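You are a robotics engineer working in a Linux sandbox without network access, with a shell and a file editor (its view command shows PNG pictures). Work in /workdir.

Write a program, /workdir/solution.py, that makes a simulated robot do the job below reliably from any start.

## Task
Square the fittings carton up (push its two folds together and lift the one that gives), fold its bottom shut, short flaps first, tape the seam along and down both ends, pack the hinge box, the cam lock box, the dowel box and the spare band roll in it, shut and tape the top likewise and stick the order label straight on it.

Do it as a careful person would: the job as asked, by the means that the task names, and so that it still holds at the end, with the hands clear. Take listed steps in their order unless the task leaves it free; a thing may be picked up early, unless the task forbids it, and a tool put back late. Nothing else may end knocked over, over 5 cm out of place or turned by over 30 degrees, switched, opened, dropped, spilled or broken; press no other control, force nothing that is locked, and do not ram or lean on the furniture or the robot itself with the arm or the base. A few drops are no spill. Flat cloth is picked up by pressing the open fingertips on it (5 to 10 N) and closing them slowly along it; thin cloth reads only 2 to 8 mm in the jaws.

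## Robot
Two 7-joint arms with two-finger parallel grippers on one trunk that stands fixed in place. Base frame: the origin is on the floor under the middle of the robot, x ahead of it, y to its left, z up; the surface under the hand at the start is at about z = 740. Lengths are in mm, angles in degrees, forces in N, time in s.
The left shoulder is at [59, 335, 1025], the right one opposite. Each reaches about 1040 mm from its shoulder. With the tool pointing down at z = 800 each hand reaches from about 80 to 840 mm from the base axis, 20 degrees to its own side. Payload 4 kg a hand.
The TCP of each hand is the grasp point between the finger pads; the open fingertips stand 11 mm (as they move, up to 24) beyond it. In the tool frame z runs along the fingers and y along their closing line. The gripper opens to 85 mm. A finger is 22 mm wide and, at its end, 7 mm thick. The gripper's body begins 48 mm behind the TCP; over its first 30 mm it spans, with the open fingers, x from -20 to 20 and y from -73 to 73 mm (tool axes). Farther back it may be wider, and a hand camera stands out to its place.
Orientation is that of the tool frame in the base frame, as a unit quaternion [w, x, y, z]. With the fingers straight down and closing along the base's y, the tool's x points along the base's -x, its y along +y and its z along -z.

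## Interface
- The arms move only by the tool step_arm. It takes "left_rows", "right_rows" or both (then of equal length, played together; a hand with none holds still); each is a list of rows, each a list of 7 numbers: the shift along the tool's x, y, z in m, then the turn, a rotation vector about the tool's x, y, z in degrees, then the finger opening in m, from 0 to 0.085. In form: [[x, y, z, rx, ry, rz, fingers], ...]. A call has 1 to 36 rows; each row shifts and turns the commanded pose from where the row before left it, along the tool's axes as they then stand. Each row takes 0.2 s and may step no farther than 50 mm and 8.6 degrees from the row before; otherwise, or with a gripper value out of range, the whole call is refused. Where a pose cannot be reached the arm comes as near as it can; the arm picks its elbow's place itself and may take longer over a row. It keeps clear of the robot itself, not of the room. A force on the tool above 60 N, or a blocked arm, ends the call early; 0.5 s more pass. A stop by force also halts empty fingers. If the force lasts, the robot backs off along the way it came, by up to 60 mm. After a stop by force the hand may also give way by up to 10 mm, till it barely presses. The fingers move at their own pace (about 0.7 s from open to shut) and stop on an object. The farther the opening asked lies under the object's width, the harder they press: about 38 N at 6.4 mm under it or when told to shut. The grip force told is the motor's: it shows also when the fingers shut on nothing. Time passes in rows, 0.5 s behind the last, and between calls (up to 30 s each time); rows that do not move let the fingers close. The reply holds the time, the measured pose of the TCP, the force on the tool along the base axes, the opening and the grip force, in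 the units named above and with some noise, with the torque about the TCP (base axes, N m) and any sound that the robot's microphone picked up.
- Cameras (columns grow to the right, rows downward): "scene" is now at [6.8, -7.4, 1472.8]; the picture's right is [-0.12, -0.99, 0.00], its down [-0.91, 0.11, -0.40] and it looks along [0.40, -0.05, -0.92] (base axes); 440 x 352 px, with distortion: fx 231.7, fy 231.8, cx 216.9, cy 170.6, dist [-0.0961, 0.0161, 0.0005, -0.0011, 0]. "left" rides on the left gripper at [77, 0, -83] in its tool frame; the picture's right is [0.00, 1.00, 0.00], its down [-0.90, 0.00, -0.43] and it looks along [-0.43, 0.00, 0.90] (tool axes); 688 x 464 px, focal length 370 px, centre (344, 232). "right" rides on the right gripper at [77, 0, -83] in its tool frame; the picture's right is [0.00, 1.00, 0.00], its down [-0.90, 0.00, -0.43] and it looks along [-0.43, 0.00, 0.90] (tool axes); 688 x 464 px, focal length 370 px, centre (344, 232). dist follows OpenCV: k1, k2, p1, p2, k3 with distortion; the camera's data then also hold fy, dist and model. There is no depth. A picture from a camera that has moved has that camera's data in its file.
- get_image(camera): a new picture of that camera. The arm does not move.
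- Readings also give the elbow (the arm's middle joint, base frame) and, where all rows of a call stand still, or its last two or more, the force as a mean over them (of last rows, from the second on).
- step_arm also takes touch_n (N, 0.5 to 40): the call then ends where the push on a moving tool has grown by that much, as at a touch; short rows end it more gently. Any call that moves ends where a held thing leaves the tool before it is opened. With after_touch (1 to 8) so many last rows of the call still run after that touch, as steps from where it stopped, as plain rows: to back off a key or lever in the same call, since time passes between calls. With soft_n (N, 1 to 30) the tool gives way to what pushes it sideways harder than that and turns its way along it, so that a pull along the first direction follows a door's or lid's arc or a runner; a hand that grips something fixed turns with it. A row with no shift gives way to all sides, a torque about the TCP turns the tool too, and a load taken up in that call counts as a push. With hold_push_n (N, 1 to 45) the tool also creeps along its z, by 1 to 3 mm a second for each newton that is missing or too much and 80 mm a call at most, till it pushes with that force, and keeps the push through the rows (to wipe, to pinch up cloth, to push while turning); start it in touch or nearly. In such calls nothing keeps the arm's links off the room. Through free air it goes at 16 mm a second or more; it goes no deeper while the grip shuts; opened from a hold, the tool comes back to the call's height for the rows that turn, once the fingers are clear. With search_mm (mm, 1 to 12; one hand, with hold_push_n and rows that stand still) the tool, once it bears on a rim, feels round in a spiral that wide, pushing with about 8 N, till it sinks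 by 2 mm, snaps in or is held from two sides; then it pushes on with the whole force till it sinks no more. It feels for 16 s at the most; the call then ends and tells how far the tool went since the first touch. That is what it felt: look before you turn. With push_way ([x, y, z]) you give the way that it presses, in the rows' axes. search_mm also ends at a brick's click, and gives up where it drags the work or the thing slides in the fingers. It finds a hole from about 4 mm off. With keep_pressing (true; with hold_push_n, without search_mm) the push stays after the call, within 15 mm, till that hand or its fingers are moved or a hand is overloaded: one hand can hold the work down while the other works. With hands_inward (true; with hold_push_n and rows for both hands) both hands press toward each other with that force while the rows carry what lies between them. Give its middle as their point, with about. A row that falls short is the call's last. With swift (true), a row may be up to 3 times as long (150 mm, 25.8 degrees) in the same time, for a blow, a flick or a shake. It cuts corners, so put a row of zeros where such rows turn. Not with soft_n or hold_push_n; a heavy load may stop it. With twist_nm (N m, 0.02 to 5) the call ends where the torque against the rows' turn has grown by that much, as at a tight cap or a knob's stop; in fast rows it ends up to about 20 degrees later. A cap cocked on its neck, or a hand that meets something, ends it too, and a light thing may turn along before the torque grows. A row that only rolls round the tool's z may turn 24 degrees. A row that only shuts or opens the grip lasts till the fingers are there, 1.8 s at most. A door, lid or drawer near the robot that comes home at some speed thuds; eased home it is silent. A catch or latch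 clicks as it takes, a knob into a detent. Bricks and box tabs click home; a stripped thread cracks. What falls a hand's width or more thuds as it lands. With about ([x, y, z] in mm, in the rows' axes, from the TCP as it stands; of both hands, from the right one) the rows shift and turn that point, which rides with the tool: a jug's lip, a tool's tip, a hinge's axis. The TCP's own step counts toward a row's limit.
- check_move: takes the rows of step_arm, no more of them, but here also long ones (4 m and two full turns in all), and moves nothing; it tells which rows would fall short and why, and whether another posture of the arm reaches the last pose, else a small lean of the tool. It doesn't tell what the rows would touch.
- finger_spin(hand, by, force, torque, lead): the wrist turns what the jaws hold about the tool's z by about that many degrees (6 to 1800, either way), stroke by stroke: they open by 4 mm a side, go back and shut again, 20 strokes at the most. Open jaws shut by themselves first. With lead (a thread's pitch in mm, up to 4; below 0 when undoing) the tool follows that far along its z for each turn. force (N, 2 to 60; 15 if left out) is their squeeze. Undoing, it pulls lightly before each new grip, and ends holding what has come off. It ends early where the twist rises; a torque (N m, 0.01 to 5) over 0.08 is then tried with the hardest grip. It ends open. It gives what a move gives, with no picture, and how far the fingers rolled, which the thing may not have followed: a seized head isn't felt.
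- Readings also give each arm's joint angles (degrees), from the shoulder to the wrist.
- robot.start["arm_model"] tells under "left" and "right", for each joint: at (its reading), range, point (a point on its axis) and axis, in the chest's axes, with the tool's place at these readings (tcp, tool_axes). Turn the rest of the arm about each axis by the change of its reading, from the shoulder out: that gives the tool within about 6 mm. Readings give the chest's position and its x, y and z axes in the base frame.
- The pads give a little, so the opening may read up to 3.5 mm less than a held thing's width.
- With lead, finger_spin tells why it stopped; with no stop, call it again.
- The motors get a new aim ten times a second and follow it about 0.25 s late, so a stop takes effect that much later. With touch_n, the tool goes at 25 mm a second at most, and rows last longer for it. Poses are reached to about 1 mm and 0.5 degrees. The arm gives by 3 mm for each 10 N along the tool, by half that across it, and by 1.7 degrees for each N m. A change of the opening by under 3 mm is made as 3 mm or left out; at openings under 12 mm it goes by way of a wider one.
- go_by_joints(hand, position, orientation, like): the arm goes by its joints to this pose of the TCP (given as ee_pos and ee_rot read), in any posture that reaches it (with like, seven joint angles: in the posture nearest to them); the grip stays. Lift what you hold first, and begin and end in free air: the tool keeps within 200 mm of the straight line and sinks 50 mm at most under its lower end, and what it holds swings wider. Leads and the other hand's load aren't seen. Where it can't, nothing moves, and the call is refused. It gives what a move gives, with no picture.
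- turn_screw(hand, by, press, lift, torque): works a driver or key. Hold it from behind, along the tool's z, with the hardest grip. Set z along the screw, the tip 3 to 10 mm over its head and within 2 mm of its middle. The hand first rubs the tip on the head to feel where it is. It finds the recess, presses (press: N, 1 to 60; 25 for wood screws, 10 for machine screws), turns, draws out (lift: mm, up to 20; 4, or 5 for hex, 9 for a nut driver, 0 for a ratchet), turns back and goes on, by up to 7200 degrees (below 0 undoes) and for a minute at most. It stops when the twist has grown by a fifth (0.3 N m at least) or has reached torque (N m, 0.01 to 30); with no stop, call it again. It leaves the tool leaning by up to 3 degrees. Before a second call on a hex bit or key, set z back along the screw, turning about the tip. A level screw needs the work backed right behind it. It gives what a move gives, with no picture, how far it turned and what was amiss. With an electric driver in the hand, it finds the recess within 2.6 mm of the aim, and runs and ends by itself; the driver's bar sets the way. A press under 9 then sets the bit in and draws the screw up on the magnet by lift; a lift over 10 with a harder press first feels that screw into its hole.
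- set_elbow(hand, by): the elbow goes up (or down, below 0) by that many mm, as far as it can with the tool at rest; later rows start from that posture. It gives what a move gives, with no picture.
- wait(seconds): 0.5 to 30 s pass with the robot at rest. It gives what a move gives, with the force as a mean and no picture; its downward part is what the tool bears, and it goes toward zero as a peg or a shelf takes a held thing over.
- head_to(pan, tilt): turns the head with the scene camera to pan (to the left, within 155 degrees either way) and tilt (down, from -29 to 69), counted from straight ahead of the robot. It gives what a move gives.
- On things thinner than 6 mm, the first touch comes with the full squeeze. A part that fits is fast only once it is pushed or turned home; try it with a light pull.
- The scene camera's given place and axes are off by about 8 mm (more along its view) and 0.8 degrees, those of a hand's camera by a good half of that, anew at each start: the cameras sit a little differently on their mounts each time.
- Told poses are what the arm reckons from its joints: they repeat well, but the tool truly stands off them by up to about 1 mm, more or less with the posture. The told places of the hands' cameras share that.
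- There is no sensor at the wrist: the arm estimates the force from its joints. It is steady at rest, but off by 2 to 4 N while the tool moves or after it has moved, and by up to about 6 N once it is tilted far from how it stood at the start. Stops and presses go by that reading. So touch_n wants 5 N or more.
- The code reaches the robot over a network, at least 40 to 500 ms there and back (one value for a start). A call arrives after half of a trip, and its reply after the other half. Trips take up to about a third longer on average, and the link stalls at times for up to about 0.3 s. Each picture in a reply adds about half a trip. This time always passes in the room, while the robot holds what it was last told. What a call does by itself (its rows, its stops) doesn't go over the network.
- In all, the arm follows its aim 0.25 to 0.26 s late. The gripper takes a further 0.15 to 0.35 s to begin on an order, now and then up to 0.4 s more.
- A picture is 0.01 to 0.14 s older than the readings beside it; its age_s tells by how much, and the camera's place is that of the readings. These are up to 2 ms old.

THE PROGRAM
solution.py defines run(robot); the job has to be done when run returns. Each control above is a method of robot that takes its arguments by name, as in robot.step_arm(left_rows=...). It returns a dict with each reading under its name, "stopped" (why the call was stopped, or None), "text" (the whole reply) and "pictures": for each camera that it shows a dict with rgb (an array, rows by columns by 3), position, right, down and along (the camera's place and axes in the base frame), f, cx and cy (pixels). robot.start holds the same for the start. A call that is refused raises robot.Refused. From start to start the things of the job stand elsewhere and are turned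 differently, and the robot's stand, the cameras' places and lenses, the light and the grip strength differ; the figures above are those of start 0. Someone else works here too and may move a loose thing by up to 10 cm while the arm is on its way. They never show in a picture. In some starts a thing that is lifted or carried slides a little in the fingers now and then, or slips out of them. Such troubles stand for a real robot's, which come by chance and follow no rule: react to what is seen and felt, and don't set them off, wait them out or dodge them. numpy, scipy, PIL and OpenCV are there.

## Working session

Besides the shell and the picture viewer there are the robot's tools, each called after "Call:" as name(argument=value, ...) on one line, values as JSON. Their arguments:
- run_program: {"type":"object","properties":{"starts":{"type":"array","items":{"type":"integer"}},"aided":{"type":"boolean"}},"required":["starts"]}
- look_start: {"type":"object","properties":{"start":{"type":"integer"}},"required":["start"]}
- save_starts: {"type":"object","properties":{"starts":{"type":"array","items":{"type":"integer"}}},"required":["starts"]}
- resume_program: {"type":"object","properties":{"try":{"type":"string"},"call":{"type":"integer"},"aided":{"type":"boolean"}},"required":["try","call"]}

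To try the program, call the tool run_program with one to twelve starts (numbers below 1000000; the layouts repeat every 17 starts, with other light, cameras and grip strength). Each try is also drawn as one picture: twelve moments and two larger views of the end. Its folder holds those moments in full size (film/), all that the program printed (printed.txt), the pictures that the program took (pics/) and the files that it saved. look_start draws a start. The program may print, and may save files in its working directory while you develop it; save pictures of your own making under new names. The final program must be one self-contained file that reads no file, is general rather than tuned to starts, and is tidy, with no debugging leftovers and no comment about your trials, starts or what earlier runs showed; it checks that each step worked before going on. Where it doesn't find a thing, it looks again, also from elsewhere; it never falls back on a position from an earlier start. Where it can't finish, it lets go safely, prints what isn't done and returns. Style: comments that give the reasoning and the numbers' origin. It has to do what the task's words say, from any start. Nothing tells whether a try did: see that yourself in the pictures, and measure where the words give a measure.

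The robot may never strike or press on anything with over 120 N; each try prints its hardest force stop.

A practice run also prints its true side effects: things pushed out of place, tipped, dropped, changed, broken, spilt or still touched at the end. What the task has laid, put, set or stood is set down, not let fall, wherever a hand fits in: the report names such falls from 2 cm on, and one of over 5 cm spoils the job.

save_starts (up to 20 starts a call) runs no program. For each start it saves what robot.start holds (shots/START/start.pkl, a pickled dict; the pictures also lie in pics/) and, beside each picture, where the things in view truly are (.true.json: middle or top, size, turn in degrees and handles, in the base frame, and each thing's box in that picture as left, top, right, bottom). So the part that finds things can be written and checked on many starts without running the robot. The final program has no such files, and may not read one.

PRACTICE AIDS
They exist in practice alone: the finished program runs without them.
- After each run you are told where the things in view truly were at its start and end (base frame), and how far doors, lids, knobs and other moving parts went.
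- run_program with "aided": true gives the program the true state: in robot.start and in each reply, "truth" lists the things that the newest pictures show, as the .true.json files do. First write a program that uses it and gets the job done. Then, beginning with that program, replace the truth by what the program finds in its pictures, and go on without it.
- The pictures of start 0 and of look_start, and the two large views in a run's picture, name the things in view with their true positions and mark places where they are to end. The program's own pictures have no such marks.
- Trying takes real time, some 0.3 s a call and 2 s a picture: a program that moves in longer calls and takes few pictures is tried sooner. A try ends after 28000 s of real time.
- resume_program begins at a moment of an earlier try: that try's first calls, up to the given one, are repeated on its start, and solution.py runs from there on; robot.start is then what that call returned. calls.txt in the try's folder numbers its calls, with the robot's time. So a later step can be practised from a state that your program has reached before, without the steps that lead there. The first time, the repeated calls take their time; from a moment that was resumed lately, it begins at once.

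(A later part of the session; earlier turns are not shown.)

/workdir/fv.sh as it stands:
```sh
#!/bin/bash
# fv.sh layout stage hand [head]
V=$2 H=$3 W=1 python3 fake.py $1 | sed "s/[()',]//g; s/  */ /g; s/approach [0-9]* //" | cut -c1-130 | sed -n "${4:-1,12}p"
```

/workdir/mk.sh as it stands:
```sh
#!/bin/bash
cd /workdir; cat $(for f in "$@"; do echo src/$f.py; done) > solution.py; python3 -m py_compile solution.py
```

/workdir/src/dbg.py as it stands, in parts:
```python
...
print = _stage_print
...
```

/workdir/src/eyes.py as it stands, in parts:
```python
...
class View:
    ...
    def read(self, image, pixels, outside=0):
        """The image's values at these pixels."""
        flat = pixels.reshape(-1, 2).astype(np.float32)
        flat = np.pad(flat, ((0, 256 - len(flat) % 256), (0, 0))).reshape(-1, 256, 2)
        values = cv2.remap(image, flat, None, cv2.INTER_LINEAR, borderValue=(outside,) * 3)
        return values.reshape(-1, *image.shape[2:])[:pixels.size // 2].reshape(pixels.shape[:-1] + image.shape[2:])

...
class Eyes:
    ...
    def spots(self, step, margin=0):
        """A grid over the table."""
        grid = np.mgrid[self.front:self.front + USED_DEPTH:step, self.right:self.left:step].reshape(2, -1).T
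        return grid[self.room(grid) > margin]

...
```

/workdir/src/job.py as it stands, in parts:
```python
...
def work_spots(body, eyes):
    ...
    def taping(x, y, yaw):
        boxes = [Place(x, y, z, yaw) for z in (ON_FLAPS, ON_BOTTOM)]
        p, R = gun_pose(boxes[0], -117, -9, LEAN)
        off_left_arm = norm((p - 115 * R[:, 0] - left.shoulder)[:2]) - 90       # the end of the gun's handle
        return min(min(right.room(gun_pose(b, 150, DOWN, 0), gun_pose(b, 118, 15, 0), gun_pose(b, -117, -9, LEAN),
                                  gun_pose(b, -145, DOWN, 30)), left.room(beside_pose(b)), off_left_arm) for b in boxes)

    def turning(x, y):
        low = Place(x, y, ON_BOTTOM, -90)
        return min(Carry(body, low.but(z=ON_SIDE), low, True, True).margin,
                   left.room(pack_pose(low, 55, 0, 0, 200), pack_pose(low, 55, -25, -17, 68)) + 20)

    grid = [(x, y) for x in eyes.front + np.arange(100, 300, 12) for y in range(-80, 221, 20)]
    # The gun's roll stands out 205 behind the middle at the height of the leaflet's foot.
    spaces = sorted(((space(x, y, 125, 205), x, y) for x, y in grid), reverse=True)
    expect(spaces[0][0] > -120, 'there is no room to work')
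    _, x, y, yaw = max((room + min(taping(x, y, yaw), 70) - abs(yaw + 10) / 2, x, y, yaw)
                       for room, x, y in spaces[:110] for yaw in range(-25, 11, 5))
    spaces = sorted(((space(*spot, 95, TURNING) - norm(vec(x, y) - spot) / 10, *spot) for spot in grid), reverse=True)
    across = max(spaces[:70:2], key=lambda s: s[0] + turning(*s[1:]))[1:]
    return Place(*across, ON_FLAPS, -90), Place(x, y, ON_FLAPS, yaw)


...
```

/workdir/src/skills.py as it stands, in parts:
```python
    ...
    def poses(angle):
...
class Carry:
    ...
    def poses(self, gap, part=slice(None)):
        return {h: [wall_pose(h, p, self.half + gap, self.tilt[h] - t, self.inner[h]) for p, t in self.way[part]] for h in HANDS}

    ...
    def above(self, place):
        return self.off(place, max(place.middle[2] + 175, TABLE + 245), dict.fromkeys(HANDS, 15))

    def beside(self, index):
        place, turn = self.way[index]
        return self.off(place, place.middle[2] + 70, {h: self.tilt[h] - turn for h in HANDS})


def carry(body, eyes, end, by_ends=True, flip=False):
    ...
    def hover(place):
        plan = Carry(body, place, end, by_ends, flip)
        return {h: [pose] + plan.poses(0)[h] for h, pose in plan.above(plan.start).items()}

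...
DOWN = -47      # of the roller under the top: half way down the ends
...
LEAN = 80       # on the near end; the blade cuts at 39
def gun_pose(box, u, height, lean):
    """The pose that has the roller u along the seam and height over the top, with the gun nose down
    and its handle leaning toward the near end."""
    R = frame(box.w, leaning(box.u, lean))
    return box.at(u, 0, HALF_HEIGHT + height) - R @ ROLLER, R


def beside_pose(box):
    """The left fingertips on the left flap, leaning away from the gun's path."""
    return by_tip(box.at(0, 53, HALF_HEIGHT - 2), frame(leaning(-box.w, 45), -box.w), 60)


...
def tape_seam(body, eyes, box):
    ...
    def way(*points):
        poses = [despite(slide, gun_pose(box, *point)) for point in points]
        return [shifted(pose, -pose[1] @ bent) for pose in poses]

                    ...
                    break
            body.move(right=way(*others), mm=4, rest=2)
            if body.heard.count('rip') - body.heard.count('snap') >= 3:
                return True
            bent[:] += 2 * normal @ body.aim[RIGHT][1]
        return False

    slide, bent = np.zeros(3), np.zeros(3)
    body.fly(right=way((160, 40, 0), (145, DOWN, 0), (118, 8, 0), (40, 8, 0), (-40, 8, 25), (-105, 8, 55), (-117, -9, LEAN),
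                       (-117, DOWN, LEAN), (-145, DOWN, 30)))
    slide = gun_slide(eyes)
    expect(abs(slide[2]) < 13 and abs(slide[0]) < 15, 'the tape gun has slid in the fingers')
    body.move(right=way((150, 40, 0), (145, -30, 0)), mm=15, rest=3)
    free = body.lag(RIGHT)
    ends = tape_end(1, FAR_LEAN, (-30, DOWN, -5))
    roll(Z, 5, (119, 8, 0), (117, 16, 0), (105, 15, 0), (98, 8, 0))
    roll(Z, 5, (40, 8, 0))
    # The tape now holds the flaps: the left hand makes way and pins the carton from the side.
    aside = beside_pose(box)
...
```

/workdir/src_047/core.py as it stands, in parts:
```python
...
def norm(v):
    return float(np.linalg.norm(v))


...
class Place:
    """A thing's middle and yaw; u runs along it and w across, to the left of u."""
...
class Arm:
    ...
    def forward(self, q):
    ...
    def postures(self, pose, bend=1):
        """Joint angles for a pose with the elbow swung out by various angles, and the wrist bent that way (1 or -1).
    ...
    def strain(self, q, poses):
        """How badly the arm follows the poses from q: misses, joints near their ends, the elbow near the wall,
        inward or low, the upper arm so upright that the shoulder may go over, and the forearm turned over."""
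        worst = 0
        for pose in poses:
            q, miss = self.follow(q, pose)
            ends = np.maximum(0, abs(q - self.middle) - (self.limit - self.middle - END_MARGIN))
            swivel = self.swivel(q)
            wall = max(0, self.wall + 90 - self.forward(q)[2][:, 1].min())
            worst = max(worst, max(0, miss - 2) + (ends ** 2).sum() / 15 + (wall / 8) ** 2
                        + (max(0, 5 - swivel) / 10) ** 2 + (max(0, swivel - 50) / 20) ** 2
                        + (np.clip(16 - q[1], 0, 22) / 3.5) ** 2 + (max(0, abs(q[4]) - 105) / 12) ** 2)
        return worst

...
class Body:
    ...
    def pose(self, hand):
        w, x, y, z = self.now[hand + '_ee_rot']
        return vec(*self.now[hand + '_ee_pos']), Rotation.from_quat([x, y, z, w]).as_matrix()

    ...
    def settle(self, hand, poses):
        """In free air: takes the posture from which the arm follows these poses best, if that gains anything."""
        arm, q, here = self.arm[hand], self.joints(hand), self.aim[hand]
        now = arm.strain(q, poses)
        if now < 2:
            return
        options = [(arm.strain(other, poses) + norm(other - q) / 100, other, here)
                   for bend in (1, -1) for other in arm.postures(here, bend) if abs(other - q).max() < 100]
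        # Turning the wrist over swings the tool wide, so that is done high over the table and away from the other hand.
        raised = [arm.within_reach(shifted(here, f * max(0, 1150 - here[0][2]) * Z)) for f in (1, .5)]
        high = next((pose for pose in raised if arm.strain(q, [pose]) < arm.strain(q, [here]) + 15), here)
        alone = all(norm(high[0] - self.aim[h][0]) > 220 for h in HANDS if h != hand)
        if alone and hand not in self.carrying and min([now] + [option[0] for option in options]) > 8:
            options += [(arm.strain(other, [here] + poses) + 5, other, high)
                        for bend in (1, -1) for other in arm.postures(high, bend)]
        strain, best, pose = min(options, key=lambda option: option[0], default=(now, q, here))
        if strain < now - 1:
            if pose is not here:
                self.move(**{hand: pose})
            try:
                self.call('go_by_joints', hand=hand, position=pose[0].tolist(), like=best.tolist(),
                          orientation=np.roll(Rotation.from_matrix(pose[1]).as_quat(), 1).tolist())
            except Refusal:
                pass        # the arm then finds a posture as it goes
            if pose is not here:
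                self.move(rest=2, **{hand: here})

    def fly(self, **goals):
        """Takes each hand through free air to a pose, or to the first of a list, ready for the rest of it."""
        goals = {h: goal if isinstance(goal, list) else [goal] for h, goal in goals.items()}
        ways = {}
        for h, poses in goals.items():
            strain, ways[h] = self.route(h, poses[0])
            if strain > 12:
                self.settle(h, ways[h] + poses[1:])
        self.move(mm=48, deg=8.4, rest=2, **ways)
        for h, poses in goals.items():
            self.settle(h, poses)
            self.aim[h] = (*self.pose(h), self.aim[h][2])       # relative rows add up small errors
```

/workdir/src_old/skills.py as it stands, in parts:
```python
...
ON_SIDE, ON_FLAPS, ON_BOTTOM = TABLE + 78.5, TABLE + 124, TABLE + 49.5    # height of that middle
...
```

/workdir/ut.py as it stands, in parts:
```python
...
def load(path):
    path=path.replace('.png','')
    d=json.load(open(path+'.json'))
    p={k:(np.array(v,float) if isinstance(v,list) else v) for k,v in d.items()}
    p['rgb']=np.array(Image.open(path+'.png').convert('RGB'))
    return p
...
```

```bash
cd /workdir && python3 -c "
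import pickle
s=pickle.load(open('shots/0/start.pkl','rb'))
print(s['arm_model']['right']['range'], s['arm_model']['left']['range'])"; (./fv.sh 2 5 right 1,14 > /tmp/a.txt &  ./fv.sh 12 9 right 1,40 > /tmp/b.txt; wait); cat /tmp/a.txt; echo; cat /tmp/b.txt
```

```text
[[-175.0, 175.0], [-126.0, 126.0], [-175.0, 175.0], [2.0, 145.0], [-175.0, 175.0], [-117.0, 117.0], [-175.0, 175.0]] [[-175.0, 175.0], [-126.0, 126.0], [-175.0, 175.0], [2.0, 145.0], [-175.0, 175.0], [-117.0, 117.0], [-175.0, 175.0]]
[fly 406 lay_gun 407 tape 187] [ 609 -171 1076] [ 5 40 -27 45 17 96 -31] room 56 sw 21
[lay_gun 408 tape 187] [ 609 -171 887] [ 3 45 -25 71 19 66 -36] room 135 sw 19
[lay_gun 410 tape 187] [ 609 -171 817] [ 3 50 -24 76 21 57 -38] room 152 sw 19
[lay_gun 411 tape 187] [ 609 -171 777] [ 4 54 -22 77 23 52 -39] room 157 sw 19
[grip 354 lay_gun 413 tape 187] [ 609 -171 777] [ 4 54 -22 77 23 52 -39] room 157 sw 19
[lay_gun 414 tape 187] [ 609 -171 1017] [ 3 40 -27 56 17 85 -33] room 86 sw 20
[fly 406 carry 243] [ 523 8 1043] [-17 24 -58 111 21 7 22] room 143 sw 23
[feel 347 carry 245 swing 266] [534 29 873] [ -8 47 -45 112 23 -6 25] room 139 sw 32
[feel 347 carry 245 swing 266] [535 31 868] [ -7 48 -44 112 23 -7 25] room 139 sw 32
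[carry 249 swing 266 turn_over 204] [547 57 868] [ -3 49 -42 108 21 -5 24] room 161 sw 31
[carry 251 swing 266 turn_over 204] [531 84 868] [ 30 38 -12 115 -10 -22 17] room 132 sw 8
[carry 253 swing 266 turn_over 204] [510 64 868] [ 29 37 -14 120 -9 -25 16] room 103 sw 9
[carry 254 swing 266 turn_over 204] [ 490 48 1043] [ 92 17 55 115 -32 5 35] room 139 sw -17
[fly 406 carry 243] [ 716 11 1046] [ 15 58 25 29 -68 91 -41] room 20 sw -20

[settle 389 fly 405 approach 41] [ 399 6 1149] [ -41 41 -115 110 54 42 156] room 150 sw 61
[settle 396 fly 405 approach 41] [399 6 975] [-27 34 -75 131 -44 -11 -98] room 36 sw 38
[fly 406 hold_shut 378] [ 459 -31 1055] [ 21 19 -16 83 0 66 -150] room 162 sw 7
[fly 406 take_gun 389] [ 499 -313 1016] [-19 22 -31 87 11 73 -13] room 138 sw 14
[take_gun 389 tape 182] [ 498 -313 847] [-15 34 -26 103 20 46 -20] room 185 sw 15
[feel 347 take_gun 390 tape 182] [ 498 -313 777] [-12 41 -21 106 24 35 -24] room 170 sw 15
[grip 354 take_gun 391 tape 182] [ 498 -313 777] [-12 41 -21 106 24 35 -24] room 170 sw 15
[take_gun 395 tape 182] [ 498 -313 807] [-14 38 -23 105 23 40 -22] room 175 sw 15
[take_gun 396 tape 182] [ 499 -313 1076] [-20 20 -32 78 10 83 -12] room 100 sw 14
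[fly 406 tape_seam 449 tape 184] [ 700 31 1058] [-24 72 -69 90 -91 20 -16] room 214 sw 64
[tape_seam 453 tape 184] [687 37 989] [ -26 92 -84 93 -101 5 14] room 226 sw 87
[roll 429 tape_end 440 tape_seam 455] [644 57 991] [ -23 80 -69 101 -120 23 28] room 196 sw 68
[tape_end 442 tape_seam 455 tape 184] [ 644 57 1016] [ -24 77 -71 101 -121 22 27] room 194 sw 68
[roll 429 tape_seam 456 tape 184] [ 644 57 1027] [ -24 77 -72 101 -123 20 22] room 194 sw 69
[roll 429 tape_seam 457 tape 184] [ 591 82 1027] [ -20 70 -66 110 -136 32 29] room 151 sw 60
[roll 429 tape_seam 465 tape 184] [ 463 142 1023] [ -1 59 -53 127 -154 61 58] room 64 sw 44
[roll 429 tape_seam 465 tape 184] [ 442 152 1021] [ 3 58 -52 129 -157 66 63] room 53 sw 43
[roll 429 tape_seam 466 tape 184] [325 206 983] [ 30 62 -43 135 -171 92 90] room 25 sw 39
[tape_seam 467 tape 184] [268 233 921] [ 45 71 -37 131 -175 105 110] room 45 sw 39
[roll 429 tape_end 440 tape_seam 468] [264 234 892] [ 48 75 -33 129 -173 108 114] room 56 sw 37
[tape_end 442 tape_seam 468 tape 184] [264 234 854] [ 49 80 -30 126 -170 110 113] room 73 sw 37
[tape_seam 470 tape 184] [300 218 921] [ 36 74 -40 132 -167 101 97] room 41 sw 43
[tape_seam 473 tape 184] [335 202 950] [ 26 71 -46 133 -165 93 86] room 32 sw 46
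[tape_seam 476 tape 184] [338 200 963] [ 22 71 -51 134 -166 90 79] room 30 sw 50
[tape_seam 477 tape 184] [ 362 189 1079] [ 13 49 -60 133 -175 71 61] room 31 sw 43
1
```

```bash
cd /workdir && ./fv.sh 15 10 left 1,60
```

```text
[fly 406 <lambda> 89 check_tape 193] [434 194 966] [ 29 9 -15 125 52 42 -158] room 82 sw 3
[settle 389 fly 405 approach 41] [ 434 194 1058] [ 25 0 -16 113 38 54 -137] room 140 sw 0
[settle 396 fly 405 approach 41] [434 194 966] [ -17 33 -84 124 -107 -74 2] room 82 sw 40
[fly 406 take_label 669] [ 481 -456 954] [ 51 67 -33 72 -22 -48 134] room 128 sw 31
[take_label 669 label 249] [ 481 -456 859] [ 52 77 -32 68 -14 -53 129] room 116 sw 33
[feel 347 take_label 671 label 249] [ 509 -491 818] [ 54 85 -31 52 -13 -45 129] room 65 sw 33
[grip 354 take_label 672 label 249] [ 509 -491 818] [ 54 85 -31 52 -13 -45 129] room 65 sw 33
[shift 351 take_label 674 label 249] [ 490 -497 843] [ 55 82 -31 55 -16 -46 132] room 72 sw 33
[shift 351 take_label 675 label 249] [ 452 -510 963] [ 58 70 -33 60 -29 -44 142] room 88 sw 32
[fly 406 stick_label 706] [586 243 952] [-41 65 -36 78 137 -77 38] room 160 sw 33
[stick_label 708 label 250] [586 243 887] [-22 66 0 77 113 -95 57] room 154 sw 0
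[stick_label 714 label 250] [586 243 851] [-22 70 0 76 113 -94 59] room 148 sw 0
[stick_label 719 label 250] [586 243 858] [-22 69 0 76 113 -94 58] room 149 sw 0
[shift 351 stick_label 720 label 250] [586 288 866] [-25 69 1 72 116 -98 56] room 133 sw 0
[shift 351 stick_label 721 label 250] [586 347 997] [ -30 59 2 66 116 -109 44] room 109 sw 0
[fly 406 park 8 label 252] [ 500 315 1079] [ 46 3 48 100 175 -56 -175] room 195 sw -4
[let_go 267] [ 488 315 1112] [ 52 0 50 97 175 -62 -175] room 173 sw 0
[fly 406 park 8 let_go 268] [ 499 315 1080] [ 57 4 61 100 173 -56 -175] room 195 sw -6
1
```

```bash
cd /workdir && ./fv.sh 2 5 right 13,40
```

```text
[carry 254 swing 266 turn_over 204] [ 490 48 1043] [ 92 17 55 115 -32 5 35] room 139 sw -17
[fly 406 carry 243] [ 716 11 1046] [ 15 58 25 29 -68 91 -41] room 20 sw -20
[feel 347 carry 245 swing 266] [699 31 872] [ 12 64 0 45 -46 70 -34] room 52 sw 1
[feel 347 carry 245 swing 266] [699 31 872] [ 12 64 0 45 -46 70 -34] room 52 sw 1
[carry 249 swing 266 turn_over 204] [679 52 872] [ 14 62 0 50 -46 66 -33] room 66 sw 1
[carry 251 swing 266 turn_over 204] [617 35 872] [ 13 42 -17 100 -90 8 -15] room 205 sw 12
[carry 253 swing 266 turn_over 204] [617 6 872] [ 9 41 -17 102 -92 10 -11] room 193 sw 12
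[carry 254 swing 266 turn_over 204] [ 619 -19 1048] [ 24 30 14 76 -43 58 -80] room 150 sw -7
[fly 406 carry 243] [ 619 -19 1048] [ 24 30 14 76 -43 58 -80] room 150 sw -7
[feel 347 carry 245 flip 164] [612 3 875] [ 40 57 15 125 -174 79 68] room 84 sw -12
[feel 347 carry 245 flip 164] [612 6 866] [ 40 58 14 124 -175 80 68] room 87 sw -11
[carry 249 flip 164 turn_over 205] [612 35 866] [ 41 58 11 121 -175 77 71] room 102 sw -8
[carry 251 flip 164 turn_over 205] [624 35 826] [ -1 77 -67 50 -148 -69 50] room 68 sw 66
[carry 253 flip 164 turn_over 205] [624 6 826] [ -5 77 -68 52 -148 -70 51] room 76 sw 66
[carry 254 flip 164 turn_over 205] [ 619 -19 1002] [ -18 52 -73 80 -141 -48 45] room 170 sw 55
2
```

```bash
cd /workdir && python3 - <<'E'
s=open('src/core.py').read()
s=s.replace("(max(0, 5 - swivel) / 10) ** 2","(max(0, 10 - swivel) / 8) ** 2")
open('src/core.py','w').write(s)
s=open('src/skills.py').read()
s=s.replace("return {h: [pose] + plan.poses(0)[h] for h, pose in plan.above(plan.start).items()}",
"return {h: [pose, plan.beside(0)[h]] + plan.poses(0)[h] for h, pose in plan.above(plan.start).items()}")
s=s.replace('''def beside_pose(box):''','''# The roller's way in short: (u, height, lean).
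TAPE_WAY = ((160, 40, 0), (145, DOWN, 0), (118, 8, 0), (40, 8, 0), (-40, 8, 25), (-105, 8, 55), (-117, -9, LEAN),
            (-117, DOWN, LEAN), (-145, DOWN, 30), (-150, 60, 20))


def beside_pose(box):''')
s=s.replace('''    body.fly(right=way((160, 40, 0), (145, DOWN, 0), (118, 8, 0), (40, 8, 0), (-40, 8, 25), (-105, 8, 55), (-117, -9, LEAN),
                       (-117, DOWN, LEAN), (-145, DOWN, 30)))
''','''    body.fly(right=way(*TAPE_WAY))
''')
open('src/skills.py','w').write(s)
s=open('src/job.py').read()
s=s.replace('''    def turning(x, y):''','''    def strain(x, y, yaw):
        ways = [[gun_pose(Place(x, y, z, yaw), *point) for point in TAPE_WAY] for z in (ON_FLAPS, ON_BOTTOM)]
        return max(min((right.strain(q, way) for q in right.postures(way[0])), default=100) for way in ways)

    def turning(x, y):''')
s=s.replace('''    _, x, y, yaw = max((room + min(taping(x, y, yaw), 70) - abs(yaw + 10) / 2, x, y, yaw)
                       for room, x, y in spaces[:110] for yaw in range(-25, 11, 5))
''','''    spots = sorted(((room + min(taping(x, y, yaw), 60) - abs(yaw + 10) / 2, x, y, yaw)
                    for room, x, y in spaces[:110] for yaw in range(-25, 6, 5)), reverse=True)
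    _, x, y, yaw = max(spots[:30:2], key=lambda spot: spot[0] - strain(*spot[1:]))
''')
open('src/job.py','w').write(s)
E
time python3 fake.py
```

```text
0 a(514,-20) s(514,120|-20) spa(362,356) dow(602,356) cam(462,356) hin(722,356) t1187 j26 n402 cpu17 :: 0.set_aside:585 l cam l#3 -1; 8.settle:389 r miss q1 182
1 a(618,180) s(594,180|-15) dow(466,488) cam(466,608) D(0,89,-57) t1114 j21 n372 cpu16 :: 
2 a(634,140) s(622,160|-15) spa(498,416) hin(698,416) t1080 j15 n356 cpu14 :: 
3 a(603,40) s(567,140|-25) hin(715,348) D(75,15,15) t1103 j29 n366 cpu15 :: 
4 a(630,140) s(630,140|-15) dow(682,424) t1048 j16 n342 cpu13 :: 
5 a(603,100) s(567,140|-25) cam(707,456) dow(567,456) t1109 j18 n366 cpu14 :: 
6 a(627,140) s(591,140|-25) dow(699,408) cam(599,508) D(-15,45,-5) t1107 j18 n366 cpu14 :: 
7 a(637,120) s(601,120|-25) dow(589,544) t1076 j20 n353 cpu14 :: 
8 a(630,120) s(594,120|-25) dow(466,376) hin(706,396) cam(566,476) spa(446,496) D(75,135,-8) t1173 j22 n393 cpu15 :: 
9 a(634,140) s(622,160|-15)  t1032 j18 n335 cpu14 :: 
10 a(589,80) s(589,160|-20) cam(661,544) t1116 j31 n372 cpu16 :: 
11 a(637,120) s(601,120|-25) dow(509,404) t1064 j21 n346 cpu14 :: 
12 a(578,40) s(530,160|-15) cam(694,392) hin(754,272) t1126 j24 n376 cpu16 :: 
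13 a(634,120) s(598,120|-25) hin(618,428) t1063 j21 n349 cpu15 :: 
14 a(629,100) s(617,160|-15) cam(613,528) dow(453,368) D(45,90,-6) t1124 j28 n378 cpu15 :: 10.take_labe:675 l tape #5 1
15 a(618,160) s(618,160|-15) spa(674,432) cam(514,432) hin(734,392) dow(594,432) D(75,135,-3) t1168 j21 n397 cpu16 :: 
16 a(617,100) s(569,140|-25) hin(705,368) t1086 j24 n355 cpu14 :: 
real	2m24.528s
user	4m20.437s
sys	0m2.087s
```

```bash
cd /workdir && ./fv.sh 0 7,8 right 1,60 | tail -32
```

```text
[fly 406 pack 238] [ 465 -193 1031] [ -44 19 -69 102 9 54 -113] room 191 sw 23
[fly 406 pack 238] [ 465 -193 1031] [ -44 19 -69 102 9 54 -113] room 191 sw 23
[fly 406 pack 238] [ 465 -193 1031] [ -44 19 -69 102 9 54 -113] room 191 sw 23
[fly 406 pack 238] [ 465 -193 1031] [ -44 19 -69 102 9 54 -113] room 191 sw 23
[fly 406 fold_short_flaps 293] [ 513 -185 1011] [ -26 33 -58 85 16 69 -120] room 158 sw 34
[feel 347 fold_short_flaps 294 short_flaps 174] [ 514 -168 911] [ -22 40 -53 94 21 53 -124] room 218 sw 34
[fold_short_flaps 295 short_flaps 174 pack 247] [514 -82 861] [ -7 45 -47 93 25 46 -134] room 225 sw 33
[fold_short_flaps 296 short_flaps 174 pack 247] [514 -88 829] [ -7 47 -45 95 27 42 -134] room 225 sw 33
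[fold_short_flaps 298 short_flaps 174 pack 247] [514 -91 886] [ -9 43 -49 92 23 50 -132] room 220 sw 33
[shift 351 fold_short_flaps 299 short_flaps 174] [ 514 -161 976] [ -22 36 -56 88 17 63 -123] room 180 sw 33
[fly 406 carry 243] [ 511 -199 994] [ -52 38 -74 105 10 40 -102] room 174 sw 42
[feel 347 carry 245 swing 266] [ 512 -174 821] [ -36 52 -53 112 20 20 -105] room 141 sw 41
[feel 347 carry 245 swing 266] [ 512 -173 817] [ -35 53 -53 112 20 19 -105] room 141 sw 40
[carry 249 swing 266 long_flaps 178] [ 512 -144 817] [ -30 52 -51 112 19 17 -108] room 141 sw 39
[carry 251 swing 266 long_flaps 178] [597 -25 817] [ -7 74 -62 58 25 69 -76] room 89 sw 59
[carry 253 swing 266 long_flaps 178] [617 -47 817] [ -8 75 -62 53 25 73 -73] room 74 sw 59
[carry 254 swing 266 long_flaps 178] [634 -66 994] [ -8 64 -67 42 21 88 -73] room 45 sw 61
[fly 406 carry 243] [406 -32 989] [102 7 57 139 -33 -13 37] room 15 sw -8
[settle 389 fly 408 approach 41] [ 406 -32 1069] [ 175 9 136 129 -159 -8 168] room 68 sw -12
[settle 396 fly 408 approach 41] [406 -32 989] [ -7 19 -71 136 -70 -39 77] room 15 sw 21
[feel 347 carry 245 swing 266] [426 -18 816] [-29 82 -70 136 -24 -37 65] room 17 sw 72
[feel 347 carry 245 swing 266] [427 -17 811] [-28 82 -70 136 -24 -39 65] room 17 sw 72
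[carry 249 swing 266 long_flaps 178] [448 2 811] [-25 81 -70 131 -25 -36 65] room 43 sw 71
[carry 251 swing 266 long_flaps 178] [485 33 811] [-16 66 -50 103 -29 19 77] room 191 sw 45
[carry 253 swing 266 long_flaps 178] [475 6 811] [-20 66 -50 106 -29 19 78] room 175 sw 46
[carry 254 swing 266 long_flaps 178] [462 -16 989] [-26 28 -65 125 -28 -4 80] room 72 sw 29
[fly 406 fold_long_flaps 326] [391 -11 999] [ 45 12 11 105 -18 47 -134] room 186 sw -2
[fold_long_flaps 330 long_flaps 179] [418 63 949] [ 48 23 9 98 -20 41 -137] room 220 sw -3
[fold_long_flaps 331 long_flaps 179] [431 99 855] [ -5 61 -64 122 -33 -28 -92] room 92 sw 53
[shift 351 fold_long_flaps 339 long_flaps 179] [418 61 925] [-13 47 -67 126 -41 -18 -93] room 73 sw 45
[shift 351 fold_long_flaps 340 long_flaps 179] [394 -4 975] [-31 35 -75 131 -43 -4 -93] room 44 sw 38
0
```

```bash
cd /workdir && python3 - <<'E'
s=open('src/core.py').read()
s=s.replace('''        options = [(arm.strain(other, poses) + norm(other - q) / 100, other, here)
                   for bend in (1, -1) for other in arm.postures(here, bend) if abs(other - q).max() < 100]
''','''        options = [(arm.strain(other, poses) + norm(other - q) / 100, other, here)
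                   for bend in (1, -1) for other in arm.postures(here, bend)
                   if abs(other - q).max() < 100 or norm(arm.forward((q + other) / 2)[0] - here[0]) < 70]
''')
s=s.replace('''        high = next((pose for pose in raised if arm.strain(q, [pose]) < arm.strain(q, [here]) + 15), here)
''','''        high = next((pose for pose in raised if arm.strain(q, [(p, here[1]) for p in np.linspace(here[0], pose[0], 6)])
                     < arm.strain(q, [here]) + 15), here)
''')
s=s.replace("            if strain > 12:\n","            if strain > 9:\n")
open('src/core.py','w').write(s)
E
time python3 fake.py
```

```text
0 a(514,-20) s(514,120|-20) spa(362,356) dow(602,356) cam(462,356) hin(722,356) t1197 j32 n408 cpu16 :: 0.set_aside:585 l cam l#3 -1; 10.park:8 l miss q57 29; 10.settle:391 l miss q57 35
1 a(618,180) s(594,180|-15) dow(466,488) cam(466,608) D(0,89,-57) t1111 j23 n370 cpu15 :: 
2 a(634,140) s(622,160|-15) spa(498,416) hin(698,416) t1089 j20 n361 cpu14 :: 
3 a(603,40) s(567,140|-25) hin(715,348) D(75,15,15) t1103 j29 n366 cpu15 :: 
4 a(630,140) s(630,140|-15) dow(682,424) t1050 j17 n343 cpu13 :: 
5 a(603,100) s(567,140|-25) cam(707,456) dow(567,456) t1117 j24 n370 cpu14 :: 10.settle:391 l miss q57 16
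6 a(627,140) s(591,140|-25) dow(699,408) cam(599,508) D(-15,45,-5) t1112 j22 n368 cpu13 :: 
7 a(637,120) s(601,120|-25) dow(589,544) t1090 j25 n357 cpu13 :: 
8 a(630,120) s(594,120|-25) dow(466,376) hin(706,396) cam(566,476) spa(446,496) D(75,135,-8) t1175 j23 n394 cpu14 :: 
9 a(634,140) s(622,160|-15)  t1035 j21 n336 cpu13 :: 
10 a(589,80) s(589,160|-20) cam(661,544) t1103 j28 n365 cpu15 :: 
11 a(637,120) s(601,120|-25) dow(509,404) t1067 j24 n347 cpu14 :: 
12 a(578,40) s(530,160|-15) cam(694,392) hin(754,272) t1134 j28 n380 cpu15 :: 
13 a(634,120) s(598,120|-25) hin(618,428) t1070 j24 n352 cpu13 :: 
14 a(629,100) s(617,160|-15) cam(613,528) dow(453,368) D(45,90,-6) t1118 j26 n374 cpu13 :: 10.take_labe:675 l tape #5 1
15 a(618,160) s(618,160|-15) spa(674,432) cam(514,432) hin(734,392) dow(594,432) D(75,135,-3) t1169 j23 n397 cpu14 :: 
16 a(617,100) s(569,140|-25) hin(705,368) t1101 j30 n363 cpu13 :: 
real	2m12.341s
user	4m4.524s
sys	0m2.016s
```

```bash
cd /workdir && ./mk.sh core eyes skills job dbg
```

```text
(no output)
```

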